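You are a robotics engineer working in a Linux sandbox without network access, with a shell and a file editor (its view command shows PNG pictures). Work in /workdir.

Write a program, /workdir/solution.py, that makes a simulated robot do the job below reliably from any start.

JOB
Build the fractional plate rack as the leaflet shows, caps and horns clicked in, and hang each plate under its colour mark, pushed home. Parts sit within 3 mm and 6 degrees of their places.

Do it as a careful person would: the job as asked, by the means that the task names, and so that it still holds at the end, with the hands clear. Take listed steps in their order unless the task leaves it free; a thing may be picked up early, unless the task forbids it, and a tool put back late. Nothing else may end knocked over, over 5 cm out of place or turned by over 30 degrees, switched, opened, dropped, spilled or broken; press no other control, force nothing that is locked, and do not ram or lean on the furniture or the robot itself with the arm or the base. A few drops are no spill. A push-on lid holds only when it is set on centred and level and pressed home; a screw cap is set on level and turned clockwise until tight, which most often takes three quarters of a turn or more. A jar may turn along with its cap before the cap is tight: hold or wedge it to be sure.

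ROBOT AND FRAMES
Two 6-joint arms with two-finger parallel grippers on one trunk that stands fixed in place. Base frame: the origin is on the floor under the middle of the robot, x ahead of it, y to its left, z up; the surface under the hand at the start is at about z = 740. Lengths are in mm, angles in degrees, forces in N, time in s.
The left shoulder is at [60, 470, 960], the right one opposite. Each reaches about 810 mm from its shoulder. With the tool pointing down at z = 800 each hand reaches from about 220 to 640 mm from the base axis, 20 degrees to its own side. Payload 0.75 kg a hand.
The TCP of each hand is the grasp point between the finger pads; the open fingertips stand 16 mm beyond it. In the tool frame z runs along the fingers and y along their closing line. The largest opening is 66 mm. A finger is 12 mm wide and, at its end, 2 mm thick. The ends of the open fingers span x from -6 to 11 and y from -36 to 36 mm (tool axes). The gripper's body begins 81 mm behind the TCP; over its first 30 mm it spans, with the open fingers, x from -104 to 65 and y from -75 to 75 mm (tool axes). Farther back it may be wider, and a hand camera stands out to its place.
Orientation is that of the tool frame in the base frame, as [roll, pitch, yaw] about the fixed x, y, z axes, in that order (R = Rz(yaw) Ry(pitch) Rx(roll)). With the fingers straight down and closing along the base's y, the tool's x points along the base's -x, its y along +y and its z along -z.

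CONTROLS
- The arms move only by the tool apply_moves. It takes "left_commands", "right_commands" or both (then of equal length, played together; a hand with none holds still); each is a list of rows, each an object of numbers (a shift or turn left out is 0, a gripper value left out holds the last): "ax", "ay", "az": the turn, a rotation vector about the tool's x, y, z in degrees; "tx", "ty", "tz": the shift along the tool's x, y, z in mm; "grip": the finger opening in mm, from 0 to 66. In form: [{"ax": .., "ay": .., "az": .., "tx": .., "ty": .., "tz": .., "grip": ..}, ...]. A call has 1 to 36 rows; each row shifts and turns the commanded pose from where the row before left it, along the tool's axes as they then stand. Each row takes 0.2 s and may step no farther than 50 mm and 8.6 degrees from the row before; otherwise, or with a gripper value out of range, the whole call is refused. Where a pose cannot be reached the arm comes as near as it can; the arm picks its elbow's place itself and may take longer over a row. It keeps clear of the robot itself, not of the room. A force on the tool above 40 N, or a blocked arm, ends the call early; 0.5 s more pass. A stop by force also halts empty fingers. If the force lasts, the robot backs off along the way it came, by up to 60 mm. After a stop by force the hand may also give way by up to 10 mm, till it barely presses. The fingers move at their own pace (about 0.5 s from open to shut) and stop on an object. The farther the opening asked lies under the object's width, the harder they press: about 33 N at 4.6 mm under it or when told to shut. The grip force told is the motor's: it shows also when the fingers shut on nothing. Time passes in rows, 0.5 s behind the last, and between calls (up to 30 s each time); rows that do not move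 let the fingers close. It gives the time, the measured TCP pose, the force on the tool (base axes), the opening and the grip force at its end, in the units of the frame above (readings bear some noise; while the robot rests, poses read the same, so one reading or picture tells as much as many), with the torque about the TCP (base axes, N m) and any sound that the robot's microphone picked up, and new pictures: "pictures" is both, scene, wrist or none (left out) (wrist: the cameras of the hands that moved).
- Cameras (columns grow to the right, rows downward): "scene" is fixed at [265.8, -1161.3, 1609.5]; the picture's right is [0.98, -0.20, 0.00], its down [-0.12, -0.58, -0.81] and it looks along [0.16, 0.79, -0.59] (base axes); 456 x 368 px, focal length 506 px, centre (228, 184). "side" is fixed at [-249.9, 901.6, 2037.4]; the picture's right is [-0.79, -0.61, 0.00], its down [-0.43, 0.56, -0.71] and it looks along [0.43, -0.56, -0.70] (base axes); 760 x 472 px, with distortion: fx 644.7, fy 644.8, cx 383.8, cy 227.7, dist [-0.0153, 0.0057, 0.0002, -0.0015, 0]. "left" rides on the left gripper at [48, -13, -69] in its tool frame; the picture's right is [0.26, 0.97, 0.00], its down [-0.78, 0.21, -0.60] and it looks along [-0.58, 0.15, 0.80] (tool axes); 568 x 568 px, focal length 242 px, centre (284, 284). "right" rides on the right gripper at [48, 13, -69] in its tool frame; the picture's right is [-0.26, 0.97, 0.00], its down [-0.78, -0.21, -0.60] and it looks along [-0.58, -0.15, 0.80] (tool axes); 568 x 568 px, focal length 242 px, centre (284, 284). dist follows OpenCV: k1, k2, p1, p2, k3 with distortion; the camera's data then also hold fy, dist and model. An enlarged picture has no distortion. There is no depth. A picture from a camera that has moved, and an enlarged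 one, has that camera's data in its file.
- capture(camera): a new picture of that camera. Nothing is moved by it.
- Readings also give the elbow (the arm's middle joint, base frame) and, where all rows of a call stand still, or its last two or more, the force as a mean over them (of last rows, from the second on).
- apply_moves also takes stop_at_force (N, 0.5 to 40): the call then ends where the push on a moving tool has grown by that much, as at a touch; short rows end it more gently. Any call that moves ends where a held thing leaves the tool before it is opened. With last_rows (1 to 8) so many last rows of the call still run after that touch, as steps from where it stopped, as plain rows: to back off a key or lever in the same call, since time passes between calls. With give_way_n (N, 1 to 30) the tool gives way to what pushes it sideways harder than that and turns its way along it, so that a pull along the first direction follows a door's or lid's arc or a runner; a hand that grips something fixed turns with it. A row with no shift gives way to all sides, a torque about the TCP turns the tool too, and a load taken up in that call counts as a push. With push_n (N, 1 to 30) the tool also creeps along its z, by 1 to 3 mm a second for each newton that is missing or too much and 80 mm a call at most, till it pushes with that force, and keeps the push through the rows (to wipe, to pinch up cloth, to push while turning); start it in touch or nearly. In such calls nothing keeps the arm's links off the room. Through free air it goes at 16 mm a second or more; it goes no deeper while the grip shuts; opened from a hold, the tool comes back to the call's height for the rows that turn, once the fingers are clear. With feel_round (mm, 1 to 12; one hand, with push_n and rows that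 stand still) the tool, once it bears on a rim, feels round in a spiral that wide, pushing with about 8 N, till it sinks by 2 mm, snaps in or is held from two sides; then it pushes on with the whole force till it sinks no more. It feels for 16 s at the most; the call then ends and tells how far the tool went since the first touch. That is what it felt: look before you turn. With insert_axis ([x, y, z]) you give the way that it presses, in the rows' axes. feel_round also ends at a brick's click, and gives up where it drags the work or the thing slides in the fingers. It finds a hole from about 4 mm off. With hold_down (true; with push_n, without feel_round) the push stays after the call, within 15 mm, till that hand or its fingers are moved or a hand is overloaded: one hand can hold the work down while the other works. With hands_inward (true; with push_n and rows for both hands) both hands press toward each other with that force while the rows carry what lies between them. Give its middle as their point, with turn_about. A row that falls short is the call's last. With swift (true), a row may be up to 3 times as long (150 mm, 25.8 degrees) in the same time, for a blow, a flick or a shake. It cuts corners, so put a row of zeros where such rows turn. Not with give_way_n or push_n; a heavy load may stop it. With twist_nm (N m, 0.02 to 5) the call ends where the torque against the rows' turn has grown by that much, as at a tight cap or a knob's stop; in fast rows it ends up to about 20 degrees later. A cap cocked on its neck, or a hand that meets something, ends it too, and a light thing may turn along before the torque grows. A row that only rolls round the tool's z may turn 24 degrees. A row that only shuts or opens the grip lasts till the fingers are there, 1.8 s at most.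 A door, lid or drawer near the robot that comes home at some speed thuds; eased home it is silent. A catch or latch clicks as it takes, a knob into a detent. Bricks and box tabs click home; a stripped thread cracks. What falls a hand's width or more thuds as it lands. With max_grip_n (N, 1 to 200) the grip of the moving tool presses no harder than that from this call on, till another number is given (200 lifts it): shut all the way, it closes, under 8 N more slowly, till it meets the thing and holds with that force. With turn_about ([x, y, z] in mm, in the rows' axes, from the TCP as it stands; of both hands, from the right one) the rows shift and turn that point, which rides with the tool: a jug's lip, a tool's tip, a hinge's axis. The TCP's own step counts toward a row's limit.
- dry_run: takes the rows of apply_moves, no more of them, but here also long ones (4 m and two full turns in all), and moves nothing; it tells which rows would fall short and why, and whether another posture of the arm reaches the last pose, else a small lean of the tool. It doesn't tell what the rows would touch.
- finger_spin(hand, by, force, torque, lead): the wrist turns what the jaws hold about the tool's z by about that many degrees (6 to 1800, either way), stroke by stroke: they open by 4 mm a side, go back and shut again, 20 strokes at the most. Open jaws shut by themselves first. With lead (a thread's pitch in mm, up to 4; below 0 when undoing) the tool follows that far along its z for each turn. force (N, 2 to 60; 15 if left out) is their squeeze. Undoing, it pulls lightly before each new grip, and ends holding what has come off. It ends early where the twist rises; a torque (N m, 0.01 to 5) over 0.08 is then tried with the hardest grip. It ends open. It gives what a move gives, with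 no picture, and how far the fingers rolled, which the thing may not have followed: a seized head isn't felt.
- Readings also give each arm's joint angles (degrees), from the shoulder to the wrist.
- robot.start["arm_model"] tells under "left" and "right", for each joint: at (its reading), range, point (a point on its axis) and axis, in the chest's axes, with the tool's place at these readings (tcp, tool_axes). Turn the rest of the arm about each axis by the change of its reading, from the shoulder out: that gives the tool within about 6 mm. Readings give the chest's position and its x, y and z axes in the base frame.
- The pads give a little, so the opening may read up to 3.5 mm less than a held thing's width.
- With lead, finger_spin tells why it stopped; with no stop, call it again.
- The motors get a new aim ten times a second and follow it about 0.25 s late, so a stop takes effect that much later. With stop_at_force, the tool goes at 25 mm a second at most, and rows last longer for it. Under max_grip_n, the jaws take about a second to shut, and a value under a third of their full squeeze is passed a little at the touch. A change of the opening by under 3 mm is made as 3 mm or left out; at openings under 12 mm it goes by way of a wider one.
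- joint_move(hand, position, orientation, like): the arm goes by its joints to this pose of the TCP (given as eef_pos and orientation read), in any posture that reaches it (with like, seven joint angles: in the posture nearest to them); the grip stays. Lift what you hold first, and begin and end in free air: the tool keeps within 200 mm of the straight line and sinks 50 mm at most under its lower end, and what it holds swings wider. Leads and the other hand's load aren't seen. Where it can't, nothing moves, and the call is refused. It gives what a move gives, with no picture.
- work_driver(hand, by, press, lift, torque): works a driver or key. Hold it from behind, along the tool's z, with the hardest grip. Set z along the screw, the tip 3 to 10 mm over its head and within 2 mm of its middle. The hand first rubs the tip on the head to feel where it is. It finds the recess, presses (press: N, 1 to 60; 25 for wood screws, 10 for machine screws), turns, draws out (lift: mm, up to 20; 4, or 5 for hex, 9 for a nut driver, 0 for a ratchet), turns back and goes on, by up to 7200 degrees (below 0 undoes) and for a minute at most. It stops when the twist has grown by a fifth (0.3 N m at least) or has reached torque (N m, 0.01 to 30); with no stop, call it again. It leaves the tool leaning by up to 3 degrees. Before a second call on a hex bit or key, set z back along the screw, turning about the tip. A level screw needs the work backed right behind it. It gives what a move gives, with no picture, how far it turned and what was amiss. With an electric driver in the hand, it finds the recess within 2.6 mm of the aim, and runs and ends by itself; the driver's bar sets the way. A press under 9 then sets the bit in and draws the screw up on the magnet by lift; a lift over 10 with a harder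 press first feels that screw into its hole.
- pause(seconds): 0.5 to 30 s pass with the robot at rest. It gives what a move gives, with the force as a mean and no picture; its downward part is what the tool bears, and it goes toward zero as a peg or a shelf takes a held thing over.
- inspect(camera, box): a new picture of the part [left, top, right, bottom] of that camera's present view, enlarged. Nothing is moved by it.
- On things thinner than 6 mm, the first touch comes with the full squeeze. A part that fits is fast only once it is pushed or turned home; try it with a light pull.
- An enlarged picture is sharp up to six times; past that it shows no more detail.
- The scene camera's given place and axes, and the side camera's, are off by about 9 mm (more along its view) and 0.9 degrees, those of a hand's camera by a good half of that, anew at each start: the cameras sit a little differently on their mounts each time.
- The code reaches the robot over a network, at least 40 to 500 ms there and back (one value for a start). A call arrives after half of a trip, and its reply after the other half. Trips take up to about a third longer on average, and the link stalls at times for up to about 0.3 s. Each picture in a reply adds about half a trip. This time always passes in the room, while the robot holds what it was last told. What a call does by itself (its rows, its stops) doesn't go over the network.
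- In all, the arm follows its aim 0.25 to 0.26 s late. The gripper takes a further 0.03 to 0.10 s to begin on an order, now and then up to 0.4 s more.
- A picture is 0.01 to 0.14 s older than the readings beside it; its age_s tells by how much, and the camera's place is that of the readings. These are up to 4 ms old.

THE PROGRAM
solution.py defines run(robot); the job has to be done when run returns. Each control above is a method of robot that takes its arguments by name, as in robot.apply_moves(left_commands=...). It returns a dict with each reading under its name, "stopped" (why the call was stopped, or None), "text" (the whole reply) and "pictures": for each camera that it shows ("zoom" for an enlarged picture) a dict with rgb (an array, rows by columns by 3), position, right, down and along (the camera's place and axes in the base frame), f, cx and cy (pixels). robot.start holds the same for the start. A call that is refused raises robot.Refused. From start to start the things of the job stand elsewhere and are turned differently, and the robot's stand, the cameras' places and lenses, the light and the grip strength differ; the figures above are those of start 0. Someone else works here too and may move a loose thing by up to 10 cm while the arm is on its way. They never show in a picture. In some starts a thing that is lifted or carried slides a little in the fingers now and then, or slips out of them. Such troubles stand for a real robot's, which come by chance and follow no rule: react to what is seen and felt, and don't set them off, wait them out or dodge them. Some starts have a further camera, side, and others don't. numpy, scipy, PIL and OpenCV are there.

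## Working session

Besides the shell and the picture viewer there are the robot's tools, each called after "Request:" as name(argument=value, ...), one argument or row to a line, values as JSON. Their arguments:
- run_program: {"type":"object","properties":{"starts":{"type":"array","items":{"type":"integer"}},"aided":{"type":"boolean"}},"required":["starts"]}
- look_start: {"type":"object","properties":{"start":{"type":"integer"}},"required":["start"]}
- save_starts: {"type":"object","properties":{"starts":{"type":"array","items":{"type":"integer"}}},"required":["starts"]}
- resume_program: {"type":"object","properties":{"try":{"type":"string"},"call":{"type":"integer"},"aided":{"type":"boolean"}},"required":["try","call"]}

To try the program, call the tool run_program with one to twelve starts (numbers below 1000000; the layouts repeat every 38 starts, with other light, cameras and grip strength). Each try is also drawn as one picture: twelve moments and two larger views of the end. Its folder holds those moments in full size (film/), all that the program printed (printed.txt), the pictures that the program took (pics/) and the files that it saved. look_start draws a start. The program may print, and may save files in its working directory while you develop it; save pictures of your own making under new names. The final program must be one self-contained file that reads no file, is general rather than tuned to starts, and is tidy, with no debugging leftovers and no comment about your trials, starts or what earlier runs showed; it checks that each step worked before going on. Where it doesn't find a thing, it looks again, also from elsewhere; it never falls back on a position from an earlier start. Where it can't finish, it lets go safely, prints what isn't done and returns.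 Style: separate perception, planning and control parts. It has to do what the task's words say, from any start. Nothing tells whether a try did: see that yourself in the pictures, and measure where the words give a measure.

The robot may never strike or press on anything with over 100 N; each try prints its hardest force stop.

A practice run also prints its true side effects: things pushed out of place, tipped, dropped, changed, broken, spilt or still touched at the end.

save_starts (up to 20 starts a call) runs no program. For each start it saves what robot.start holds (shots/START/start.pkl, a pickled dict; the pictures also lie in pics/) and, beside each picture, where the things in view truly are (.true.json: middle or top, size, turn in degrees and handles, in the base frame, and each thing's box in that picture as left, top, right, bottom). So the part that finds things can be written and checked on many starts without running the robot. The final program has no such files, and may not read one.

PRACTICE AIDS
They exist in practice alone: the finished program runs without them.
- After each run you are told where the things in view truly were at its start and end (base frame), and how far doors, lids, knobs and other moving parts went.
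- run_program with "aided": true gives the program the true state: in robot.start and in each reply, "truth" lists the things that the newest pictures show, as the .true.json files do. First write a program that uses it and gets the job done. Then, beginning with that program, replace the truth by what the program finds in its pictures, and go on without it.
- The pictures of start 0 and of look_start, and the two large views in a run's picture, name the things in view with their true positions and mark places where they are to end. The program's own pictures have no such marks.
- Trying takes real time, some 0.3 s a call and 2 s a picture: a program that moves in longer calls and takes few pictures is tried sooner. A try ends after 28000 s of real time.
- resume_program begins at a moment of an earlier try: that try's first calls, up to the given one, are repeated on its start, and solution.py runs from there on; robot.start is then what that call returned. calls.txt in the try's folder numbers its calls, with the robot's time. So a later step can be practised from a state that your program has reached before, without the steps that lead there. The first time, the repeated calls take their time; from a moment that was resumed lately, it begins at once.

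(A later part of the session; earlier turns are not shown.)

```bash
cd /workdir && cat parts/10_geometry.py parts/20_models.py
```

```text
"""Builds the fractional plate rack and hangs the plates on it.

Parts of this file: geometry, models of the kit and the gripper, perception, the arms' model,
control, planning, and the job itself.  Lengths are in mm, angles in radians unless named so.
"""
import re
from collections import Counter, namedtuple
from contextlib import contextmanager, suppress
from functools import partial
from itertools import product

import cv2
import numpy as np
from scipy.linalg import block_diag
from scipy.spatial import ConvexHull
from scipy.spatial.transform import Rotation

DEG = np.pi / 180
EX, EY, EZ = np.eye(3)


# ======================================================================================
# Geometry: rigid poses (4 x 4 matrices) and simple solids
# ======================================================================================

def unit(v):
    v = np.asarray(v, float)
    return v / np.maximum(np.linalg.norm(v, axis=-1, keepdims=True), 1e-12)


def rot(vector):
    return cv2.Rodrigues(np.array(vector, float))[0]


def rotvec(matrix):
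    return Rotation.from_matrix(matrix[:3, :3]).as_rotvec()


def pose(position=(0, 0, 0), rotation=np.eye(3)):
    out = np.eye(4)
    out[:3, :3], out[:3, 3] = rotation, position
    return out


def inverse(p):
    return pose(-p[:3, :3].T @ p[:3, 3], p[:3, :3].T)


def apply(p, points):
    return np.asarray(points, float) @ p[:3, :3].T + p[:3, 3]


def shifted(p, shift):
    return pose(shift) @ p


def backed(tool, distance):
    return shifted(tool, -distance * tool[:3, 2])


def motion(twist, centre):
    """The rigid motion that turns by twist[3:] about centre and shifts by twist[:3]."""
    turn = rot(twist[3:])
    return pose(centre + twist[:3] - turn @ centre, turn)


def difference(goal, now):
    """The shift and the turn, in the outer axes, that take one pose to another."""
    return np.r_[goal[:3, 3] - now[:3, 3], rotvec(goal[:3, :3] @ now[:3, :3].T)]


def moved(p, twist):
    return motion(np.asarray(twist, float), p[:3, 3]) @ p


def spread(shift, turn_deg, axes=np.eye(3)):
    """Covariance of a pose from standard deviations along and about the given axes."""
    frame = np.kron(np.eye(2), axes)
    sigma = np.r_[np.broadcast_to(shift, 3), np.broadcast_to(turn_deg, 3) * DEG]
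    return frame @ np.diag(sigma ** 2) @ frame.T


def pose_slopes(function, at, step=1e-5):
    """How the pose that a function gives shifts and turns with each of its arguments."""
    here = function(at)
    return np.array([difference(function(at + nudge), here) / step for nudge in step * np.eye(len(at))]).T


def sigmas(shift, turn_deg):
    return np.r_[[shift] * 3, [turn_deg * DEG] * 3]


def cube(middle, size):
    """The middles of a cube's faces."""
    return middle + np.r_[np.eye(3), -np.eye(3)] * size / 2


def thinned(points, pitch):
    return points[np.unique(np.round(points / pitch), axis=0, return_index=True)[1]]


class Belief:
    """A mean with its covariance."""

    def __init__(self, mean, sigma):
        self.mean, self.covariance = np.array(mean, float), np.diag(np.square(sigma))

    def fade(self, part, kept, sigma):
        """Lets a part drift back toward a mean of zero and a spread of sigma."""
        scale = np.ones(len(self.mean))
        scale[part] = kept
        self.mean = self.mean * scale
        self.covariance = self.covariance * np.outer(scale, scale)
        self.covariance[part, part] += np.diag((1 - kept ** 2) * np.square(sigma))

    def observe(self, slopes, miss, noise):
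        gain = self.covariance @ slopes.T @ np.linalg.inv(slopes @ self.covariance @ slopes.T + noise)
        self.mean = self.mean + gain @ miss
        self.covariance = self.covariance - gain @ slopes @ self.covariance


class Hull:
    """A convex solid whose edges are rounded by `bevel`."""

    def __init__(self, corners, colour, bevel=0.0, traced=True):
        self.corners = np.array(corners, float)
        self.colour, self.bevel, self.traced = colour, bevel, traced
        hull = ConvexHull(self.corners)
        normals = hull.equations[:, :3]
        edges = sorted((*sorted(set(hull.simplices[a]) & set(hull.simplices[b])), a, b)
                       for a in range(len(normals)) for b in hull.neighbors[a]
                       if a < b and normals[a] @ normals[b] < 0.995)
        first, last, left, right = np.array(edges).T
        self.faces = np.stack([normals[left], normals[right]], axis=1)
        inset = bevel * self.faces.sum(1) / (1 + (normals[left] * normals[right]).sum(1))[:, None]
        self.start, self.span = self.corners[first] - inset, self.corners[last] - self.corners[first]
        self.planes, self.triangles = np.unique(hull.equations.round(4), axis=0), self.corners[hull.simplices]
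        self.centre = (self.corners.min(0) + self.corners.max(0)) / 2
        self.radius = np.linalg.norm(self.corners - self.centre, axis=1).max()

    def outline(self, eye, pitch):
        """Edge points that face the eye, their tangents, and outward normals on the silhouette."""
        facing = np.einsum('efk,ek->ef', self.faces, eye - self.start) > 0
        length = np.linalg.norm(self.span, axis=1)
        tangent = self.span / length[:, None]
        middle = unit(self.faces.sum(1))
        out = unit(np.cross(tangent, eye - self.start))
        out *= np.sign((out * middle).sum(1))[:, None] * ~facing.all(1)[:, None]
        origin = self.start + self.bevel * np.where(facing.all(1)[:, None], middle, out)
        free = np.maximum(length - 2 * self.bevel, 0)
        count = np.round(free / pitch).astype(int) * facing.any(1)
        edge = np.repeat(np.arange(len(count)), count)
        part = (np.arange(len(edge)) - np.repeat(np.cumsum(count) - count, count) + 0.5) / count[edge]
        along = self.bevel + part * free[edge]
        return origin[edge] + along[:, None] * tangent[edge], tangent[edge], out[edge]

    def entry(self, eye, rays):
        """How far along each unit ray the solid is entered; infinite for a miss."""
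        slope = rays @ self.planes[:, :3].T
        room = -(self.planes[:, :3] @ eye + self.planes[:, 3] + 0.3 * self.bevel + 0.05)
        reach = room / np.where(slope == 0, 1e-12, slope)
        near = np.where(slope < 0, reach, 0).max(1)
        far = np.where(slope >= 0, reach, np.inf).min(1)
        return np.where(near < far, near, np.inf)

    def depth(self, points):
        """How deep points lie inside the solid; negative outside."""
        return -(points @ self.planes[:, :3].T + self.planes[:, 3]).max(-1)

    def skin(self, pitch):
        """Points on the surface, the corners among them."""
        count = int(2 * self.radius / pitch) + 2
        shares = np.array([(a, b, count - a - b) for a in range(count + 1) for b in range(count + 1 - a)]) / count
        return np.r_[self.corners, thinned((shares @ self.triangles).reshape(-1, 3), pitch)]


def block(low, high, colour, bevel=0.0, traced=True):
    return Hull([(x, y, z) for x in (low[0], high[0]) for y in (low[1], high[1])
                 for z in (low[2], high[2])], colour, bevel, traced)


class Turned:
    """A solid of revolution about a line along x, from a closed profile of (x, radius) corners.

    `cores` are the tubes (from x, to x, inner radius, outer radius) that stand for its volume.
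    """

    def __init__(self, profile, cores, colour, axis=(0, 0), traced=True):
        self.profile, self.cores = np.array(profile, float), cores
        self.colour, self.traced = colour, traced
        self.axis = np.r_[0.0, axis]
        side = np.roll(self.profile, -1, axis=0) - self.profile
        self.normals = unit(np.c_[-side[:, 1], side[:, 0]])
        low, high = self.profile[:, 0].min(), self.profile[:, 0].max()
        self.centre = self.axis + [(low + high) / 2, 0, 0]
        widest = self.profile[:, 1].max()
        self.radius = np.hypot((high - low) / 2, widest)
        self.corners = self.axis + [(x, y, z) for x in (low, high) for y in (-widest, widest)
                                    for z in (-widest, widest)]

    def outline(self, eye, pitch):
        eye = eye - self.axis
        parts = []
        for k, (x, radius) in enumerate(self.profile):
            before, after = self.normals[k - 1], self.normals[k]
            if radius == 0:
                continue
            count = int(2 * np.pi * radius / pitch) + 6
            angle = (np.arange(count) + 0.5) * 2 * np.pi / count
            radial = np.c_[0 * angle, np.cos(angle), np.sin(angle)]
            points, tangent = x * EX + radius * radial, np.cross(EX, radial)
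            faces = [n[0] * EX + n[1] * radial for n in (before, after)]
            facing = np.array([((eye - points) * face).sum(1) > 0 for face in faces])
            out = unit(np.cross(tangent, eye - points))
            out *= (np.sign((out * (faces[0] + faces[1])).sum(1)) * ~facing.all(0))[:, None]
            parts.append([a[facing.any(0)] for a in (points, tangent, out)])
            length = self.profile[(k + 1) % len(self.profile), 0] - x
            if after[1] > 0.999 and length > pitch and np.hypot(*eye[1:]) > radius:
                along = x + np.arange(pitch / 2, length, pitch)
                for sign in (-1, 1):
                    angle = np.arctan2(eye[2], eye[1]) + sign * np.arccos(radius / np.hypot(*eye[1:]))
                    out = np.tile([0, np.cos(angle), np.sin(angle)], (len(along), 1))
                    parts.append([np.outer(along, EX) + radius * out, 0 * out + EX, out])
        points, tangent, out = (np.vstack(a) for a in zip(*parts))
        return points + self.axis, tangent, out

    def entry(self, eye, rays):
        eye = eye - self.axis
        forward = np.where(rays[:, 0] == 0, 1e-12, rays[:, 0])
        a = np.maximum((rays[:, 1:] ** 2).sum(1), 1e-12)
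        closest = -(rays[:, 1:] @ eye[1:]) / a
        gap = eye[1:] @ eye[1:] - a * closest ** 2
        best = np.full(len(rays), np.inf)
        for low, high, inner, outer in self.cores:
            ends = (np.array([[low], [high]]) - eye[0]) / forward
            chord, hole = (np.sqrt(np.maximum(r ** 2 - gap, 0) / a) for r in (outer - 0.05, inner))
            near = np.maximum(ends.min(0), closest - chord)
            near = np.where(abs(near - closest) < hole, closest + hole, near)
            hit = (near < np.minimum(ends.max(0), closest + chord)) & (near > 0)
            best = np.where(hit, np.minimum(best, near), best)
        return best

    def depth(self, points):
        points = points - self.axis
        x, r = points[..., 0], np.hypot(points[..., 1], points[..., 2])
        return np.max([np.min([x - low, high - x, outer - r, r - inner if inner else outer + 0 * r], axis=0)
                       for low, high, inner, outer in self.cores] or [0 * x - np.inf], axis=0)

    def skin(self, pitch):
        sides = zip(self.profile, np.roll(self.profile, -1, axis=0))
        rims = np.vstack([np.linspace(a, b, int(np.linalg.norm(b - a) / pitch) + 1, endpoint=False) for a, b in sides])
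        return self.axis + [(x, radius * np.cos(angle), radius * np.sin(angle)) for x, radius in rims for angle in
                            np.linspace(0, 2 * np.pi, int(2 * np.pi * radius / pitch) + 1, endpoint=False)]


class Body:
    """A rigid thing: its solids in its own frame, and that frame's pose."""

    def __init__(self, kind, solids, where):
        self.kind, self.solids, self.pose = kind, solids, where

    def at(self, where):
        return Body(self.kind, self.solids, where)

    @property
    def position(self):
        return self.pose[:3, 3]


# ======================================================================================
# Models of the kit and of the gripper
#
# The kit's frame lies on the table under the middle of the panel's seat: x points away from
# the robot, y along the panel, z up.  Every part has its own x along that x when it is built in.
# ======================================================================================

TABLE_Z = 740.0
TABLE_COLOUR = (165, 140, 100)
GREY, BLACK, STEEL = (72, 72, 72), (28, 28, 30), (125, 125, 125)
PLYWOOD, RED, PAPER, GRIPPER_GREY = (185, 165, 110), (170, 45, 45), (205, 205, 200), (50, 52, 56)

BASE_TOP, POST_TOP, POST_Y, POST_HALF = 12.0, 112.5, 167.0, 11.5
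PANEL_HALF, PANEL_HEIGHT, PANEL_FACE = 170.0, 100.0, -6.0
PANEL_PACKED = (105.0, 0.0, 6.0)
HOLE_HEIGHT, HOLE_PITCH = 56.3, 112.0
HORN_RADIUS, HORN_LENGTH, PEG_LENGTH = 23.7, 52.5, 11.6
CAP_HEIGHT, CAP_TOP = 15.0, 4.0
Ring = namedtuple('Ring', 'radius bore thickness chamfer colour')
RINGS = {'bumper': Ring(35.0, 24.6, 8.0, 1.2, (45, 45, 50)), 'orange': Ring(44.0, 25.2, 4.0, 0.6, (190, 90, 35)),
         'teal': Ring(48.0, 25.2, 6.0, 0.6, (40, 115, 120)), 'white': Ring(52.0, 25.2, 10.0, 0.6, (195, 195, 195))}
MARKS = {'orange': HOLE_PITCH, 'teal': 0.0, 'white': -HOLE_PITCH}
SIDES = (-1, 1)


def panel_solids():
    solids = [block([PANEL_FACE, -PANEL_HALF, 0], [-PANEL_FACE, PANEL_HALF, PANEL_HEIGHT], PLYWOOD)]
    for colour, y in MARKS.items():
        solids.append(block([PANEL_FACE - 0.1, y - 30, PANEL_HEIGHT - 7.2], [PANEL_FACE, y + 30, PANEL_HEIGHT],
                            RINGS[colour].colour))
        solids.append(Turned([(PANEL_FACE - 0.01, 0), (PANEL_FACE - 0.01, 9.5), (PANEL_FACE, 0)], [],
                             PLYWOOD, (y, HOLE_HEIGHT)))
    return solids


def cap_solids():
    """The origin is at the middle of the cap's underside, which comes to lie on the post."""
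    return [block([-15.1, -10.5, 0], [15.1, 10.5, CAP_TOP], RED, 1.0)] + [
        block([s * 12.5, -10.5, CAP_TOP - CAP_HEIGHT], [s * 15.1, 10.5, 0], RED, 0.6) for s in SIDES]


def horn_solids():
    """The origin is at the middle of the horn's body; the peg points along x."""
    nose, back, tip = -HORN_LENGTH / 2, HORN_LENGTH / 2, HORN_LENGTH / 2 + PEG_LENGTH
    profile = [(nose, 0), (nose, 21.0), (nose + 4.9, HORN_RADIUS), (back, HORN_RADIUS), (back, 8.9),
               (tip - 2.1, 8.9), (tip, 6.8), (tip, 0)]
    cores = [(nose, nose + 4.9, 0, 21.0), (nose + 4.9, back, 0, HORN_RADIUS), (back, tip - 2.1, 0, 8.9)]
    return [Turned(profile, cores, BLACK)]


def ring_solids(radius, bore, thickness, chamfer, colour):
    face, rim = thickness / 2, thickness / 2 - chamfer
    front = [(-rim, bore), (-face, bore + chamfer), (-face, radius - chamfer), (-rim, radius)]
    return [Turned(front + [(-x, r) for x, r in front[::-1]],
                   [(-face, face, bore + chamfer, radius - chamfer), (-rim, rim, bore, radius)], colour)]


SOLIDS = {'panel': panel_solids(), 'cap': cap_solids(), 'horn': horn_solids(),
          **{kind: ring_solids(*size) for kind, size in RINGS.items()}}
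LIFTS = {'panel': 45.0, 'cap': 45.0, 'horn': 60.0, 'bumper': 80.0, 'orange': 112.0, 'teal': 112.0, 'white': 112.0}
WEIGHTS = {'panel': 2.5, 'cap': 0.1, 'horn': 1.0, 'bumper': 0.2, 'orange': 1.2, 'teal': 2.4, 'white': 4.9}


class Part(Body):
    """A loose part.

    `firm`: it is held in its place, so cameras can take their bearings from it.
    `built`: it is in its seat on the rack.  `way_out`: the straight move that frees it.
    """

    def __init__(self, kind, where, firm=False):
        super().__init__(kind, SOLIDS[kind], where)
        self.firm, self.built, self.way_out = firm, False, LIFTS[kind] * EZ


def base_solids():
    solids = [block([-85, -190, 0], [35, 190, BASE_TOP], GREY, 1.5)]
    flange = ((11.5, BASE_TOP), (11.5, POST_TOP), (8.3, POST_TOP), (6.5, POST_TOP - 8), (6.5, BASE_TOP))
    for end in SIDES:
        solids.append(block([-11.5, end * 171, BASE_TOP], [11.5, end * 176, POST_TOP], GREY, 0.7))
        solids += [Hull([(s * x, end * y, z) for y in (158, 171) for x, z in flange], GREY, 0.5) for s in SIDES]
    return solids


def packed_kit(frame):
    """The fixtures, and the parts that come packed in them, for a kit whose frame is given."""
    def part(kind, *position):
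        return Part(kind, frame @ pose(position), firm=kind != 'panel')

    fixtures = [Body('base', base_solids(), frame)]
    parts = [part('panel', *PANEL_PACKED)] + [part('horn', 85.6, -240.9 - 80 * k, 26.5) for k in range(3)]
    clips = [block([105 + s * 6.7, y - 10, 0], [105 + s * 10, y + 10, 22], GREY, traced=False)
             for s in SIDES for y in (-110, 110)]
    fixtures.append(Body('holder', clips, frame))
    rails = [block([66, -240.9 - 80 * k + s * 16.7, 0], [105, -240.9 - 80 * k + s * 20.7, 7], STEEL, traced=False)
             for s in SIDES for k in range(3)]
    fixtures.append(Body('cradle', [block([60.1, -432.7, 0], [110.5, -208.3, 1.3], STEEL, 0.5), *rails], frame))
    for y, kinds in ((262.9, ('orange', 'teal', 'orange', 'white', 'teal')),
                     (382.9, ('teal', 'orange', 'white', 'orange', 'teal')), (-392.3, ('bumper',) * 3)):
        solids = [block([-91, y - 36.5, 0], [36 * len(kinds) - 95, y + 36.5, 3.3], STEEL, 0.5)]
        for slot, kind in enumerate(kinds):
            x, radius, thickness = 36 * slot - 75, RINGS[kind].radius, RINGS[kind].thickness
            parts.append(part(kind, x, y, radius + 3.9))
            solids += [block([x + s * (thickness / 2 + 0.7), y - 31.3, 3.3],
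                             [x + s * (thickness / 2 + 3.7), y + 31.3, 28.5], STEEL, 0.5) for s in SIDES]
        fixtures.append(Body('stand', solids, frame))
    return fixtures, parts


def leaflet_solids():
    """The board leans back on its easel; the origin is on the table under the middle of its lower edge."""
    return [Hull([(x + depth, y, z) for x, z in ((0, 7), (150, 263.5)) for depth in (0, 2) for y in (-210, 210)], PAPER),
            Hull([(x, y, z) for x, z in ((4, 0), (170, 0), (120, 200)) for y in (-195, 195)], PAPER, traced=False)]


class Scene:
    """What is known to stand on the table.  Beyond the plates' stands other people's things may stand."""

    LEFT_END = 460.0

    def __init__(self, frame):
        self.fixtures, self.parts = packed_kit(frame)
        self.base, self.panel, self.frame = self.fixtures[0], self.parts[0], frame
        self.bystanders = []
        self.keep_out = Body('keep out', [block([-250, self.LEFT_END, 0], [350, 1200, 180], GREY)], frame)

    def rack(self):
        return [self.base] + [part for part in self.parts if part.built]

    def bodies(self, *left_out):
        return [body for body in self.fixtures + self.parts + self.bystanders if body not in left_out]

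    def obstacles(self, *left_out):
        return self.bodies(*left_out) + [self.keep_out]

    def landmarks(self):
        return self.fixtures + [part for part in self.parts if part.firm]


TIP, TIP_HALF = np.array([3.7, 0.0, 16.0]), 4.75
FINGER = ((-1.07, -0.34, 15.8), (8.43, 0, 16.5), (-1.07, 1.0, 15.8), (8.43, 1.35, 16.5),
          (-21.3, 5.3, -40), (-21.3, 6, -40), (19.0, 6.2, -40), (19.7, 26.5, -40))
CARRIAGE = [(x, y, z) for x, z in ((-23, -55), (-23, -82), (31, -82), (31, -52), (25, -35), (-15, -35))
            for y in (-1, 24)]
HAND_BODY = [Hull([(x, y, z) for x in (-18, 22) for y in (-75, 75) for z in (-81, -104)]
                  + [(x, y, z) for x in (-34, 36) for y in (-22, 22) for z in (-94, -108)], GRIPPER_GREY, traced=False),
             block([-34, -33, -225], [42, 33, -108], GRIPPER_GREY, traced=False),
             Hull([(x, y, z) for x, z in ((-34, -132), (-80, -135), (-119, -116), (-106, -88), (-34, -108))
                   for y in (-24, 24)], GRIPPER_GREY, traced=False)]


def finger_solids(corners, opening, traced):
    return [Hull([(x, s * (y + opening / 2), z) for x, y, z in corners], GRIPPER_GREY, traced=traced)
            for s in SIDES]


def hand_solids(opening):
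    """The gripper in the tool's frame; only the fingers have edges that are looked for."""
    return finger_solids(FINGER, opening, True) + finger_solids(CARRIAGE, opening, False) + HAND_BODY
```

```bash
cd /workdir && cat parts/30_perception.py
```

```text
# ======================================================================================
# Perception: fitting the models' edges to the pictures
# ======================================================================================

OPPONENT = np.array([[0.58, 0.58, 0.58], [1.2, 0.0, -1.2], [-0.7, 1.4, -0.7]], np.float32)
PEAKS = 4


def shade(rgb):
    """Colours as brightness and two stressed hues, on a scale that ignores the light's level."""
    return np.log(np.asarray(rgb, np.float32) + 20) @ OPPONENT.T


class Lens:
    """How a camera maps points to pixels."""

    def __init__(self, data):
        self.f, self.middle = data['f'], np.array([data['cx'], data['cy']])
        self.size = np.array(data['rgb'].shape[1::-1])

    def project(self, camera, points):
        local = apply(inverse(camera), points)
        return self.middle + self.f * local[..., :2] / np.maximum(local[..., 2:], 1e-3)

    def rays(self, camera, pixels):
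        flat = (np.asarray(pixels, float) - self.middle) / self.f
        return unit(np.concatenate([flat, np.ones_like(flat[..., :1])], axis=-1)) @ camera[:3, :3].T

    def contains(self, pixels, border=3):
        return ((pixels > border) & (pixels < self.size - border)).all(-1)


class Picture(Lens):
    """One picture, free of distortion."""

    def __init__(self, data):
        super().__init__(data)
        self.rgb = np.ascontiguousarray(data['rgb'])
        if 'dist' in data:
            matrix = np.array([[self.f, 0, data['cx'] - 0.5], [0, self.f, data['cy'] - 0.5], [0, 0, 1]])
            self.rgb = cv2.undistort(self.rgb, matrix, np.array(data['dist']))
        self.shades = cv2.GaussianBlur(shade(self.rgb), (0, 0), 0.8)

    def sample(self, pixels):
        grid = (pixels - 0.5).astype(np.float32)
        return cv2.remap(self.shades, grid, None, cv2.INTER_LINEAR, borderMode=cv2.BORDER_REPLICATE)


def given_camera(data):
    axes = Rotation.from_matrix(np.c_[data['right'], data['down'], data['along']]).as_matrix()
    return pose(data['position'], axes)


class View:
    """Pictures taken from one camera pose, the hands that may be in the way, and that pose's covariance."""

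    def __init__(self, camera, pictures, hands=(), doubt=None):
        self.camera, self.pictures, self.hands, self.doubt = camera, pictures, list(hands), doubt


def cast(bodies, eye, rays):
    """The distance to the first solid along each ray, and that solid's colour."""
    distance = np.full(len(rays), np.inf)
    colour = np.tile(np.array(TABLE_COLOUR, float), (len(rays), 1))
    for body in bodies:
        local_eye, local_rays = apply(inverse(body.pose), eye), rays @ body.pose[:3, :3]
        for solid in body.solids:
            toward = solid.centre - local_eye
            span = toward @ toward - solid.radius ** 2
            near = np.nonzero(local_rays @ toward > (np.sqrt(span) if span > 0 else -np.inf))[0]
            if len(near):
                entry = solid.entry(local_eye, local_rays[near])
                first = entry < distance[near]
                distance[near[first]], colour[near[first]] = entry[first], solid.colour
    return distance, colour


class Edges:
    """The points of the bodies' edges that a picture should show."""

    def __init__(self, camera, picture, bodies, others=(), spacing=5.0):
        eye, parts = camera[:3, 3], [[np.zeros((0, n)) for n in (3, 3, 3, 3, 1)]]
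        axis = picture.rays(camera, picture.size / 2)
        cone = np.arccos((picture.rays(camera, [[0, 0], picture.size, picture.size * [0, 1],
                                                picture.size * [1, 0]]) @ axis).min())
        for index, body in enumerate(bodies):
            local_eye, axes = apply(inverse(body.pose), eye), body.pose[:3, :3]
            for solid in body.solids:
                toward = axes @ (solid.centre - local_eye)
                far = np.linalg.norm(toward)
                aside = np.arccos(np.clip(toward @ axis / far, -1, 1))
                if solid.traced and (far < solid.radius or aside < cone + np.arcsin(solid.radius / far)):
                    pitch = spacing * max(far - solid.radius / 2, 50) / picture.f
                    points, tangent, out = solid.outline(local_eye, pitch)
                    parts.append([apply(body.pose, points), tangent @ axes.T, out @ axes.T,
                                  0 * points + solid.colour, np.full((len(points), 1), index)])
        points, tangent, out, inner, owner = (np.vstack(a) for a in zip(*parts))
        self.total = len(points)
        pixels = picture.project(camera, points)
        keep = np.nonzero(picture.contains(pixels) & ((points - eye) @ camera[:3, 2] > 10))[0]
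        far = np.linalg.norm(points[keep] - eye, axis=1)
        beside = points[keep] + out[keep] * (1.5 * far / picture.f)[:, None]
        hit, outer = cast([*bodies, *others], eye, unit(beside - eye))
        seen = hit > far * (1 - 3 / picture.f) - 1.0
        keep, outer = keep[seen], outer[seen]
        step = unit(picture.project(camera, points[keep] + 0.05 * tangent[keep]) - pixels[keep])
        normal = np.c_[-step[:, 1], step[:, 0]]
        away = picture.project(camera, points[keep] + 0.05 * out[keep]) - pixels[keep]
        normal[(normal * away).sum(1) < 0] *= -1
        rim = out[keep].any(1)
        contrast = (shade(outer) - shade(inner[keep])) * rim[:, None]
        signed = np.linalg.norm(contrast, axis=1) > 0.55
        self.index, self.points, self.pixels, self.normal = keep, points[keep], pixels[keep], normal
        self.owner = owner[keep, 0].astype(int)
        self.contrast = unit(contrast) * signed[:, None]
        self.weight = np.where(signed, 1.0, np.where(rim, 0.6, 0.35))
        self.camera, self.picture = camera, picture

    def slopes(self, centre):
        """Pixels that each edge point moves along its normal per unit of twist about centre."""
        local = apply(inverse(self.camera), self.points)
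        across = -(self.normal * local[:, :2]).sum(1) / local[:, 2]
        gain = (np.c_[self.normal, across] * (self.picture.f / local[:, 2:])) @ self.camera[:3, :3].T
        return np.c_[gain, np.cross(self.points - centre, gain)]

    def search(self, reach):
        """The strongest fitting edges within reach along each normal: offsets and strengths."""
        if not len(self.points):
            return np.zeros((0, PEAKS)), np.zeros((0, PEAKS))
        steps = np.arange(-reach - 2, reach + 3.0)
        line = self.pixels[:, None] + steps[:, None] * self.normal[:, None]
        sideways = self.normal[:, None, ::-1] * [-1, 1]
        profile = sum(self.picture.sample(line + k * sideways) for k in (-2, -1, 0, 1, 2)) / 5
        change = (profile[:, 2:] - profile[:, :-2]) / 2
        slope = np.where(self.contrast.any(1)[:, None], np.einsum('nsc,nc->ns', change, self.contrast),
                         0.8 * np.linalg.norm(change, axis=2))
        before, here, after = slope[:, :-2], slope[:, 1:-1], slope[:, 2:]
        height = np.where((here >= before) & (here > after), np.maximum(here - 0.012, 0), 0)
        place = steps[2:-2] + 0.5 * (before - after) / np.minimum(before - 2 * here + after, -1e-6)
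        best = np.argsort(-height, axis=1)[:, :PEAKS]
        height = np.take_along_axis(height, best, axis=1)
        return np.take_along_axis(place, best, axis=1), height / (height + 0.05)

    def tolerance(self):
        """How far, in pixels, a true edge may lie off the model's."""
        far = np.linalg.norm(self.points - self.camera[:3, 3], axis=1)
        return np.hypot(0.7, 0.2 * self.picture.f / far)

    def agreement(self):
        """For each point, how well an edge lies on it, from 0 to 1."""
        slack = 1.5 * self.tolerance()[:, None]
        offset, strength = self.search(int(3 + slack.max(initial=0)))
        return (np.minimum(2 * strength, 1) * np.exp(-0.5 * (offset / slack) ** 2)).max(1)


class Fit:
    """The rigid motion of some bodies that lays their edges on those in the pictures.

    Cameras disagree a little, so each of several views has a small shift of its own; these follow the twist.
    """

    PASSES, TRIALS, KEPT = 4, 500, 8
    WORTH, DISAGREEMENT = 0.12, 0.8

    def __init__(self, views, bodies, centre, prior, others=()):
        self.views, self.bodies, self.others = views, bodies, others
        prior = block_diag(prior, np.eye(3 * len(views)) * (self.DISAGREEMENT if len(views) > 1 else 1e-3) ** 2)
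        self.centre, self.prior = np.array(centre, float), np.linalg.inv(prior)
        self.twist, self.covariance = np.zeros(len(prior)), prior
        self.random = np.random.default_rng(0)
        window = prior
        for turn in range(self.PASSES):
            if not self._improve(window, turn):
                break
            window = np.linalg.inv(np.linalg.inv(0.3 * window) + np.linalg.inv(self.covariance) / 150)
        self._judge()
        self.twist, self.covariance = self.twist[:6], self.covariance[:6, :6]
        self.motion = motion(self.twist, self.centre)
        self.pose = self.motion @ bodies[0].pose

    def _edges(self):
        """The edges in each picture, with the number of its view."""
        bodies = [body.at(motion(self.twist[:6], self.centre) @ body.pose) for body in self.bodies]
        return [(Edges(shifted(view.camera, -shift), picture, bodies, [*self.others, *view.hands]), number)
                for number, (view, shift) in enumerate(zip(self.views, self.twist[6:].reshape(-1, 3)))
                for picture in view.pictures]

    def _improve(self, window, turn):
        found = []
        for edges, number in self._edges():
            if len(edges.points):
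                slopes = edges.slopes(self.centre + self.twist[:3])
                slopes = np.c_[slopes, np.kron(np.eye(len(self.views))[number], slopes[:, :3])]
                doubt = np.percentile(np.sqrt(np.einsum('ni,ij,nj->n', slopes, window, slopes)), 75)
                found.append((2.5 * doubt + 3, edges, slopes))
        if not found:
            return False
        limit = max(45, min(reach for reach, _, _ in found))
        parts = [(slopes, *edges.search(int(min(reach, 70))), edges.weight,
                  np.hypot(edges.tolerance(), 0.06 * reach * (turn < self.PASSES - 1)))
                 for reach, edges, slopes in found if reach <= limit]
        slopes, offset, strength, weight, slack = (np.concatenate(a) for a in zip(*parts))
        strength = strength * weight[:, None]
        if (strength[:, 0] > 0).sum() < 6:
            return False
        slopes, offset = slopes / slack[:, None], offset / slack[:, None]
        steps = np.zeros((1, len(self.twist)))
        if turn < self.PASSES - 1:
            steps = np.r_[steps, self._guesses(slopes, offset, strength, window)]
        for _ in range(6):
            miss = offset - (steps @ slopes.T)[..., None]
            match = strength * np.exp(-0.25 * miss ** 2)
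            pick = match.argmax(2)[..., None]
            match, miss = (np.take_along_axis(a, pick, 2)[..., 0] for a in (match, miss))
            weighted = self.WORTH * match[..., None] * slopes
            information = weighted.transpose(0, 2, 1) @ slopes + self.prior
            pull = np.einsum('hni,hn->hi', weighted, miss) - (self.twist + steps) @ self.prior
            steps = steps + np.linalg.solve(information, pull[..., None])[..., 0]
        best = self._scores(steps, slopes, offset, strength).argmax()
        turned = rotvec(rot(steps[best, 3:6]) @ rot(self.twist[3:6]))
        self.twist = self.twist + steps[best]
        self.twist[3:6] = turned
        self.covariance = np.linalg.inv(information[best])
        return True

    def _guesses(self, slopes, offset, strength, window):
        """The best of many motions, each made to fit a few edges drawn at random."""
        odds = strength.ravel() ** 2
        drawn = self.random.choice(odds.size, (self.TRIALS, 6), p=odds / odds.sum())
        used = np.arange(6) < self.random.integers(3, 7, (self.TRIALS, 1))
        rows, goal = slopes[drawn // PEAKS] * used[..., None], offset.ravel()[drawn]
        steps = np.linalg.solve(rows.transpose(0, 2, 1) @ rows + np.linalg.inv(window),
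                                np.einsum('hni,hn->hi', rows, goal)[..., None])[..., 0]
        few = slice(None, None, len(slopes) // 400 + 1)
        scores = self._scores(steps, slopes[few] / 1.5, offset[few] / 1.5, strength[few] * few.step)
        return steps[np.argsort(-scores)[:self.KEPT]]

    def _scores(self, steps, slopes, offset, strength):
        miss = (offset - (steps @ slopes.T)[..., None]).astype(np.float32)
        twists = self.twist + steps
        return (2 * self.WORTH * (strength * np.exp(-0.25 * miss ** 2)).max(2).sum(1)
                - 0.5 * np.einsum('hi,ij,hj->h', twists, self.prior, twists))

    def _judge(self):
        """`support`: the weight of the edge points in view; `quality`: the share of it that is met."""
        self.edges = [edges for edges, _ in self._edges()]
        self.support = sum(edges.weight.sum() for edges in self.edges)
        self.score = sum(edges.weight @ edges.agreement() for edges in self.edges)
        self.quality = self.score / max(self.support, 1e-9)
        self.good = self.quality > 0.5 and self.support > 12


# ======================================================================================
# Perception: looking for things by their colour
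# ======================================================================================

PALETTE = shade([TABLE_COLOUR, RED, GREY, BLACK, (200, 170, 40), (50, 125, 65)]
                + [RINGS[kind].colour for kind in MARKS])
TABLE_GRID = np.array([(x, y, TABLE_Z) for x in range(200, 740, 20) for y in range(-640, 560, 20)])


def likeness(view, colour):
    """For each pixel of a view's first picture, how likely it shows a thing of that colour."""
    picture = view.pictures[0]
    pixels = picture.project(view.camera, TABLE_GRID)
    table = picture.sample(pixels[picture.contains(pixels)][None])[0]
    wooden = table[:, 1] >= np.percentile(table[:, 1], 50)
    shades = picture.shades - np.median(table[wooden], axis=0) + PALETTE[0]
    odds = np.exp(-0.5 * (((shades[:, :, None] - PALETTE) / np.float32([0.7, 0.25, 0.25])) ** 2).sum(-1) ** 0.75)
    alike = np.linalg.norm((PALETTE - shade(colour)) * [0.25, 1, 1], axis=1) < 0.3
    return odds[..., alike].sum(-1) / (odds.sum(-1) + 1e-9)


def covered(view, bodies):
    """The pixels of a view's first picture that the bodies cover."""
    picture = view.pictures[0]
    mask = np.zeros(picture.size[::-1], np.uint8)
    for body in bodies:
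        for solid in body.solids:
            points = apply(body.pose, solid.corners if isinstance(solid, Hull) else solid.skin(20))
            points = points[(points - view.camera[:3, 3]) @ view.camera[:3, 2] > 5]
            if len(points) > 2:
                cv2.fillConvexPoly(mask, cv2.convexHull(picture.project(view.camera, points).astype(np.int32)), 1)
    return mask


def scan(view, colour, points, blur, known=(), surround=0.0):
    """The evidence for a colour at each of the points, above zero if it is there.

    Where known bodies cover a point, or it lies outside the picture, there is no evidence.
    """
    picture = view.pictures[0]
    free = 1.0 - cv2.dilate(covered(view, [*known, *view.hands]), np.ones((3, 3), np.uint8))
    alike = (likeness(view, colour) * free).astype(np.float32)
    width = blur * picture.f / np.linalg.norm(points.reshape(-1, 3).mean(0) - view.camera[:3, 3])
    evidence = (cv2.GaussianBlur(alike - np.float32(0.1 * free), (0, 0), width)
                - surround * cv2.GaussianBlur(alike, (0, 0), 4 * width))
    pixels = picture.project(view.camera, points)
    column, row = np.moveaxis(np.clip(pixels, 0, picture.size - 1).astype(int), -1, 0)
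    return evidence[row, column] * picture.contains(pixels, 0)


def on_table(x, y, yaw, height=0.0):
    return pose([x, y, TABLE_Z + height], rot(yaw * EZ))


def peaks(places, scores, apart, count):
    """The indices of the highest scores whose places lie apart from each other."""
    scores = np.array(scores, float)
    for _ in range(count):
        best = scores.argmax()
        yield best
        scores[np.linalg.norm(places - places[best], axis=1) < apart] = -np.inf


def kit_guesses(views):
    """The frames of the kit at which its plates and its dark parts best match the pictures."""
    _, parts = packed_kit(np.eye(4))
    samples = {RINGS[kind].colour: np.vstack([apply(p.pose, p.solids[0].skin(60)[::4]) for p in parts if p.kind == kind])
               for kind in ('orange', 'teal')}
    samples[GREY] = np.array([(x, y, BASE_TOP) for x in (-70, -25, 20) for y in range(-170, 171, 68)]
                             + [p.position for p in parts if p.kind in ('horn', 'bumper')] * 3)
    places = np.array([(x, y, TABLE_Z) for x in range(340, 641, 10) for y in range(-400, 401, 10)])
    yaws = np.arange(-20, 21, 4) * DEG
    score = 0
    for colour, points in samples.items():
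        points = places[:, None, None] + np.array([points @ rot(yaw * EZ).T for yaw in yaws])
        score += sum(scan(view, colour, points.astype(np.float32), 8).mean(-1) for view in views)
    return [on_table(*places[k, :2], yaws[score[k].argmax()]) for k in peaks(places, score.max(1), 40, 12)]


def slide_of(views, bodies, frame, unknown, others=()):
    """How some bodies lie shifted and turned on the table, about a frame's origin.

    Gives that twist, the standard deviations that it amounts to, and how well the bodies then fit the pictures.
    """
    level = np.eye(6)[:, [0, 1, 5]]
    information, pull, fits = 1e-9 * np.eye(3), np.zeros(3), []
    for view in views:
        lever = pose_slopes(lambda twist: motion(twist, view.camera[:3, 3]) @ frame, np.zeros(6))
        doubt = lever @ view.doubt @ lever.T
        fits.append(Fit([view], bodies, frame[:3, 3], doubt + unknown, others))
        if fits[-1].good:
            weight = level.T @ np.linalg.inv(doubt + fits[-1].covariance)
            information, pull = information + weight @ level, pull + weight @ fits[-1].twist
    step = np.linalg.solve(information, pull)
    return level @ step, np.sqrt(step @ pull), sum(f.score for f in fits) / max(sum(f.support for f in fits), 300)


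def match_kit(views, frame):
    """Refines a guess of the kit's frame; also tells how well the kit then fits the pictures."""
    for unknown in (spread([20, 20, 0], [0, 0, 4]), spread([8, 8, 0], [0, 0, 1.5])):
        fixtures, parts = packed_kit(frame)
        twist, _, quality = slide_of(views, fixtures + [part for part in parts if part.kind != 'panel'], frame, unknown)
        frame = moved(frame, twist)
    return frame, quality
```

```bash
cd /workdir && cat parts/35_sight.py parts/40_arm.py
```

```text
# ======================================================================================
# Perception: taking pictures, and keeping the scene and the cameras' poses up to date
# ======================================================================================

def resting_poses(kind):
    """The ways in which a part can lie on the table, at the table's origin."""
    def lying(height, turn, sweep):
        return [pose(height * EZ, rot(yaw * DEG * EZ) @ rot(turn * DEG)) for yaw in range(0, sweep, 30)]

    if kind == 'cap':
        return (lying(CAP_HEIGHT - CAP_TOP, 0 * EX, 180) + lying(10.5, 90 * EX, 360)
                + lying(CAP_TOP, 180 * EX, 180) + lying(15.1, 90 * EY, 360))
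    if kind == 'horn':
        return lying(HORN_RADIUS, 0 * EX, 360) + lying(HORN_LENGTH / 2, -90 * EY, 30)
    if kind in RINGS:
        return lying(RINGS[kind].thickness / 2, 90 * EY, 30)
    return []


def panel_poses(frame):
    """The ways in which the panel can stand or lean in and about its holder, for a kit whose frame is given."""
    def standing(x, y, tilt):
        return frame @ pose([x, y, -PANEL_FACE * abs(np.sin(tilt * DEG))], rot(tilt * DEG * EY))

    return ([frame @ pose(PANEL_PACKED)] + [standing(x, y, 0) for x in range(45, 200, 22) for y in (-60, 0, 60)]
            + [standing(x, 0, tilt) for x in range(50, 170, 30) for tilt in (-55, -40, -20, 20, 40, 70)])


class Sight:
    """The cameras.  Every picture from a hand also improves the calibration of its arm."""

    def __init__(self, link, arms):
        self.link, self.arms, self.scene = link, arms, None
        self.lenses = {name: Lens(data) for name, data in link.start['pictures'].items()}
        self.fixed = {name: given_camera(data) for name, data in link.start['pictures'].items() if name not in arms}

    def camera(self, name):
        return self.fixed[name] if name in self.fixed else self.arms[name].tool @ self.arms[name].eye

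    def _picture(self, name, around):
        """A new picture; enlarged around some points if these are given."""
        if around is None:
            data = self.link.call('capture', camera=name)['pictures'][name]
        else:
            lens = self.lenses[name]
            pixels = np.clip(lens.project(self.camera(name), around), 0, lens.size)
            half = np.clip(np.ptp(pixels, axis=0).max() / 2, lens.size.min() / 12, lens.size.min() / 2)
            middle = np.clip((pixels.min(0) + pixels.max(0)) / 2, half, lens.size - half)
            box = [int(v) for v in (*(middle - half), *(middle + half))]
            data = self.link.call('inspect', camera=name, box=box)['pictures']['zoom']
        if name in self.arms:
            self.arms[name].q = backward(name, given_camera(data) @ inverse(self.arms[name].mount))
        return Picture(data)

    def _view(self, name, pictures):
        camera, arm = self.camera(name), self.arms.get(name)
        doubt = arm.calibration.doubt(arm.q, arm.eye) if arm else spread([6, 6, 10], 0.7, camera[:3, :3])
        return View(camera, pictures, [arm.hand for arm in self.arms.values()], doubt)

    def _take_bearings(self, name, view, unsure=()):
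        """Corrects a camera's pose by the landmarks that it sees; false if they do not fit."""
        landmarks = [body for body in self.scene.landmarks() if body not in unsure]
        fit = Fit([view], landmarks, view.camera[:3, 3], view.doubt, self.scene.bodies(*landmarks))
        if fit.good and name in self.arms:
            self.arms[name].recalibrate(inverse(fit.motion) @ view.camera, fit.covariance)
        elif fit.good:
            self.fixed[name] = inverse(fit.motion) @ view.camera
        return fit.good or fit.support < 40

    def look(self, name, around=None, unsure=()):
        """A new view; no bearings are taken from the bodies whose places are unsure."""
        pictures = [self._picture(name, around)]
        if name in self.arms and not self._take_bearings(name, self._view(name, pictures), unsure):
            self.arms[name].calibration.distrust()
            self._take_bearings(name, self._view(name, pictures), unsure)
        return self._view(name, pictures)

    def close_up(self, name, part):
        return self.look(name, cube(apply(part.pose, part.solids[0].centre), 2 * part.solids[0].radius + 90))

    def follow_rack(self):
        """Finds out whether the rack has slid on the table, and where to; false if it is not made out."""
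        rack, frame = self.scene.rack(), self.scene.base.pose
        views = [self.look(name, unsure=rack) for name in self.arms]
        for shift, turn in ((5, 1.5), (25, 6)):
            twist, sureness, quality = slide_of(views, rack, frame, spread([shift, shift, 0], [0, 0, turn]),
                                                self.scene.bodies(*rack))
            if quality > 0.55:
                for body in rack * int(sureness > 3):
                    body.pose = motion(twist, frame[:3, 3]) @ body.pose
                return True
        return False

    def find_eye(self, arm):
        """Finds where a hand's camera truly sits, from its own fingers."""
        pictures = [self._picture(arm.side, None), self._picture(arm.side, apply(arm.tool, cube(TIP - 10 * EZ, 40)))]
        fingers = Body('hand', hand_solids(arm.opening), np.eye(4))
        fit = Fit([View(arm.mount, pictures)], [fingers], arm.mount[:3, 3], spread(4, 0.25))
        if fit.good:
            arm.eye = inverse(fit.motion) @ arm.mount
        return fit.good

    def find_kit(self):
        """Finds the kit anywhere on the table; false if it is not in view."""
        views = {name: self._view(name, [self._picture(name, None)]) for name in self.lenses}
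        for guess in kit_guesses(list(views.values())):
            frame, quality = match_kit(list(views.values()), guess)
            if quality > 0.55:
                self.scene = Scene(frame)
                for name, view in views.items():
                    self._take_bearings(name, view)
                return True
        return False

    def find_leaflet(self, views):
        """Finds the leaflet behind the kit, so that the hands can keep clear of it."""
        leaflet = Body('leaflet', leaflet_solids(), self.scene.frame)
        guesses = [self.scene.frame @ pose([x, y, 0], rot(yaw * DEG * EZ))
                   for x, y, yaw in product((165, 215), range(-150, 151, 60), (-5, 7))]
        if self.locate(leaflet, guesses, list(views.values()), spread([20, 25, 0.5], [0.1, 0.1, 4])):
            self.scene.bystanders.append(leaflet)

    def locate(self, part, guesses, views, prior, pivot=None):
        """Updates a part's pose from the best of some guesses; false if none fits, or only another such part does."""
        others = self.scene.bodies(part)
        fits = [Fit(views, [part.at(guess)], guess[:3, 3] if pivot is None else pivot, prior, others)
                for guess in guesses]
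        fit = max(fits, key=lambda fit: (fit.good, fit.score - 0.5 * fit.support))
        found = fit.good and all(np.linalg.norm(other.position - fit.pose[:3, 3]) > 2.4
                                 for other in others if other.kind == part.kind)
        if found:
            part.pose = fit.pose
        return found

    def overview(self):
        return {name: self.look(name) for name in self.lenses}

    def search(self, part, views):
        """Looks all over the table for a part, by its colour and then closely; false if it is not found."""
        if part.kind == 'panel':
            return self.locate(part, panel_poses(self.scene.frame), list(views.values()), spread([8, 20, 1], [0.5, 5, 4]))
        solid = part.solids[0]
        places = np.array([(x, y, TABLE_Z + 10) for x in range(170, 780, 4) for y in range(-720, 600, 4)], np.float32)
        places = places[apply(inverse(self.scene.frame), places)[:, 1] < Scene.LEFT_END]
        evidence = np.array([scan(view, solid.colour, places, 0.4 * solid.radius, self.scene.bodies(part), surround=2.0)
                             for view in views.values()])
        for k in peaks(places, evidence.sum(0), 2 * solid.radius, 4):
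            names = [list(views)[index] for index in np.argsort(-evidence[:, k])[:2]]
            close = [self.look(name, cube(places[k], 2 * solid.radius + 75)) for name in names]
            guesses = [on_table(*places[k, :2], 0) @ rest for rest in resting_poses(part.kind)]
            if self.locate(part, guesses, close, spread([8, 8, 1], [1, 1, 15])):
                return True
        return False


# ======================================================================================
# The arms' model: kinematics, the errors of the readings, and the joints' play
# ======================================================================================

SHOULDERS = {'left': np.array([60.0, 470.0, 960.0]), 'right': np.array([60.0, -470.0, 960.0])}
UPPER_ARM, FOREARM, WRIST_TO_TCP, ELBOW_OFFSET = 305.94, 300.0, 200.0, np.arctan2(60, 300)
FLANGE = rot([0, -np.pi / 2, 0]) @ np.diag([-1.0, 1.0, -1.0])


def elbow_of(side, q):
    return SHOULDERS[side] + UPPER_ARM * rot(EZ * q[0]) @ rot(EY * (q[1] + ELBOW_OFFSET)) @ EZ


def forward(side, q):
    """The tool's pose for six joint angles."""
    forearm = rot(EZ * q[0]) @ rot(EY * (q[1] + q[2] - np.pi / 2))
    axes = forearm @ rot(EX * q[3]) @ rot(EY * q[4]) @ rot(EX * q[5]) @ FLANGE
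    return pose(elbow_of(side, q) + FOREARM * forearm[:, 0] + WRIST_TO_TCP * axes[:, 2], axes)


def backward(side, tool):
    """The joint angles for a pose of the tool, with the elbow up; None if it is out of reach."""
    wrist = tool[:3, 3] - WRIST_TO_TCP * tool[:3, 2] - SHOULDERS[side]
    cosine = (wrist @ wrist - UPPER_ARM ** 2 - FOREARM ** 2) / (2 * UPPER_ARM * FOREARM)
    if abs(cosine) > 1:
        return None
    waist, bend = np.arctan2(wrist[1], wrist[0]), np.arccos(cosine)
    rise = (np.arctan2(np.hypot(*wrist[:2]), wrist[2])
            - np.arctan2(FOREARM * np.sin(bend), UPPER_ARM + FOREARM * cosine))
    hand = (rot(EZ * waist) @ rot(EY * (rise + bend - np.pi / 2))).T @ tool[:3, :3] @ FLANGE.T
    return np.array([waist, rise - ELBOW_OFFSET, bend + ELBOW_OFFSET, np.arctan2(hand[1, 0], -hand[2, 0]),
                     np.arccos(np.clip(hand[0, 0], -1, 1)), np.arctan2(hand[0, 1], hand[0, 2])])


def sampled(corners, step=3 * DEG):
    return np.vstack([np.linspace(a, b, int(abs(b - a).max() / step) + 2) for a, b in zip(corners, corners[1:])])


class Calibration:
    """Where the tool truly is for given joint readings, as learnt from what its camera sees."""

    JOINTS, STAND, TOOL, PASSING = (slice(k, k + 6) for k in (0, 6, 12, 18))
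    PASSING_SIGMA = sigmas(0.6, 0.15)

    def __init__(self, side):
        self.side = side
        self.errors = Belief(np.zeros(24), np.r_[np.array([1.2, 1.2, 1.2, 3, 3, 3]) * DEG, sigmas(7, 0.6),
                                                 sigmas(1.5, 0.3), self.PASSING_SIGMA])

    def _frames(self, errors):
        return (motion(errors[self.STAND], SHOULDERS[self.side]),
                motion(errors[self.TOOL] + errors[self.PASSING], np.zeros(3)))

    def tool(self, q, errors=None):
        errors = self.errors.mean if errors is None else errors
        stand, tip = self._frames(errors)
        return stand @ forward(self.side, q + errors[self.JOINTS]) @ tip

    def joints(self, tool):
        stand, tip = self._frames(self.errors.mean)
        q = backward(self.side, inverse(stand) @ tool @ inverse(tip))
        return None if q is None else q - self.errors.mean[self.JOINTS]

    def _slopes(self, q, eye):
        return pose_slopes(lambda errors: self.tool(q, errors) @ eye, self.errors.mean)

    def doubt(self, q, eye):
        """The covariance of the camera's pose."""
        slopes = self._slopes(q, eye)
        return slopes @ self.errors.covariance @ slopes.T

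    def learn(self, q, eye, camera, covariance):
        """Takes in the camera's pose and covariance from a fit that had `doubt` as its prior."""
        slopes, before = self._slopes(q, eye), self.doubt(q, eye)
        gain = self.errors.covariance @ slopes.T @ np.linalg.inv(before)
        for _ in range(3):
            self.errors.mean = self.errors.mean + gain @ difference(camera, self.tool(q) @ eye)
        self.errors.covariance = self.errors.covariance - gain @ (before - covariance) @ gain.T

    def distrust(self):
        self.errors.covariance[self.PASSING, self.PASSING] += np.diag(sigmas(2.5, 0.7) ** 2)

    def travelled(self, turn):
        self.errors.fade(self.PASSING, np.exp(-turn / (25 * DEG)), self.PASSING_SIGMA)


class Drive:
    """Turns wanted joint angles and forces into rows.

    A joint comes to rest at its command plus its sag, less its play in the direction of its last
    move, less what it yields to a load.  Sag, play and any drift of the commanded pose are learnt
    from the readings.  A load is a point in the tool's frame and the force that the tool exerts there.
    """

    SAG, PLAY, AIM = (slice(k, k + 6) for k in (0, 6, 12))
    SAG_SIGMA, JITTER, LEAST_MOVE = np.full(6, 0.35 * DEG), 0.06 * DEG, 0.15 * DEG
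    TREMOR, DRIFT = spread(0.55, 0.15), spread(0.3, 0.03)
    STIFFNESS = 1000 * np.array([75.0, 220.0, 250.0, 70.0, 115.0, 60.0])
    LONGEST_ROW, WIDEST_ROW = 48.0, 8.3 * DEG

    def __init__(self, side, q):
        self.side, self.lead, self.weight = side, np.zeros(6), None
        self.state = Belief(np.r_[np.zeros(6), np.array([0.37, 0.76, 0.5, 0.22, 0.22, 0.37]) * DEG, np.zeros(6)],
                            np.r_[self.SAG_SIGMA, np.array([4, 10, 6, 3, 3, 4]) * 0.01 * DEG, np.zeros(6)])
        self.restart(q, 4.0)

    def _yielded(self, q, load):
        if load is None:
            return np.zeros(6)
        point, force = load
        wrench = np.r_[force, np.cross(forward(self.side, q)[:3, :3] @ point, force)]
        return wrench @ pose_slopes(partial(forward, self.side), q) / self.STIFFNESS

    def _play(self, q):
        """The shoulder's play grows with the reach, and the tool's tremor shakes some of each joint's away."""
        to_joints = np.linalg.inv(pose_slopes(partial(forward, self.side), q))
        reach = UPPER_ARM * np.sin(q[1] + ELBOW_OFFSET) + FOREARM * np.sin(q[1] + q[2])
        play = self.state.mean[self.PLAY] * [1, 0.3 + reach / 640, 1, 1, 1, 1]
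        return np.maximum(play - 0.5 * np.sqrt(np.diag(to_joints @ self.TREMOR @ to_joints.T)), 0.02 * DEG)

    def _toward(self, q):
        """The rows that take the commanded pose to where it brings the joints to some angles."""
        command = q + self.lead * self._play(q) - self.state.mean[self.SAG] + self._yielded(q, self.weight)
        start, way, rows = self.aim, difference(forward(self.side, command), self.aim), []
        count = int(max(np.linalg.norm(way[:3]) / self.LONGEST_ROW, np.linalg.norm(way[3:]) / self.WIDEST_ROW)) + 1
        for k in range(1, count + 1):
            aim = moved(start, way * k / count)
            step, self.aim = inverse(self.aim) @ aim, aim
            rows.append(dict(zip(('tx', 'ty', 'tz', 'ax', 'ay', 'az'), np.r_[step[:3, 3], rotvec(step) / DEG].tolist())))
        return rows

    def moving(self, path):
        """The rows that take the joints along a path that begins where they are."""
        rows = []
        for before, q in zip(path, path[1:]):
            self.lead = np.clip(self.lead + 2 * (q - before) / self.LEAST_MOVE, -1, 1)
            self.state.fade(self.SAG, np.exp(-abs(q - before)[1:5].sum() / (120 * DEG)), self.SAG_SIGMA)
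            rows += self._toward(q)
        return rows

    def pressing(self, q, point, force):
        """The fewest rows that have the tool, held up where it is, exert a force."""
        before, after, rows = self.pressed, self._yielded(q, (point, force)), []
        way = difference(forward(self.side, q + after), forward(self.side, q + before))
        for yielded in np.linspace(before, after, int(np.linalg.norm(way[:3]) / 40) + 2)[1:]:
            self.lead = np.clip(yielded / self.LEAST_MOVE, -1, 1)
            rows += self._toward(q + yielded)
        self.pressed = after
        return rows

    def learn(self, q):
        """Takes in where the joints came to rest with nothing in their way."""
        commanded = backward(self.side, self.aim)
        if commanded is None:
            return
        play, to_joints = self._play(q), np.linalg.inv(pose_slopes(partial(forward, self.side), commanded))
        gap = commanded + self.state.mean[self.SAG] - self._yielded(q, self.weight) - q
        driven = abs(self.lead) == 1
        self.lead = np.where(driven, self.lead, np.clip(gap / play, -1, 1))
        astray = np.linalg.norm(forward(self.side, q + gap - self.lead * play)[:3, 3] - forward(self.side, q)[:3, 3])
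        self.state.covariance[self.AIM, self.AIM] += self.DRIFT + (astray > 20) * spread(astray, astray / 10)
        self.state.observe(np.c_[np.eye(6), -np.diag(self.lead), to_joints], self.lead * play - gap,
                           to_joints @ self.TREMOR @ to_joints.T + np.diag(np.where(driven, 1, 5) * self.JITTER) ** 2)
        self.aim = moved(self.aim, self.state.mean[self.AIM])
        self.state.mean[self.AIM] = 0

    def restart(self, q, doubt):
        """Takes the commanded pose to be the measured one, within some millimetres."""
        self.aim, self.pressed = forward(self.side, q), np.zeros(6)
        self.state.fade(self.AIM, 0.0, sigmas(doubt, doubt / 10))

    def bear(self, weight):
        self.weight = weight
        self.state.covariance[self.SAG, self.SAG] += np.diag((self.SAG_SIGMA / 2) ** 2)
```

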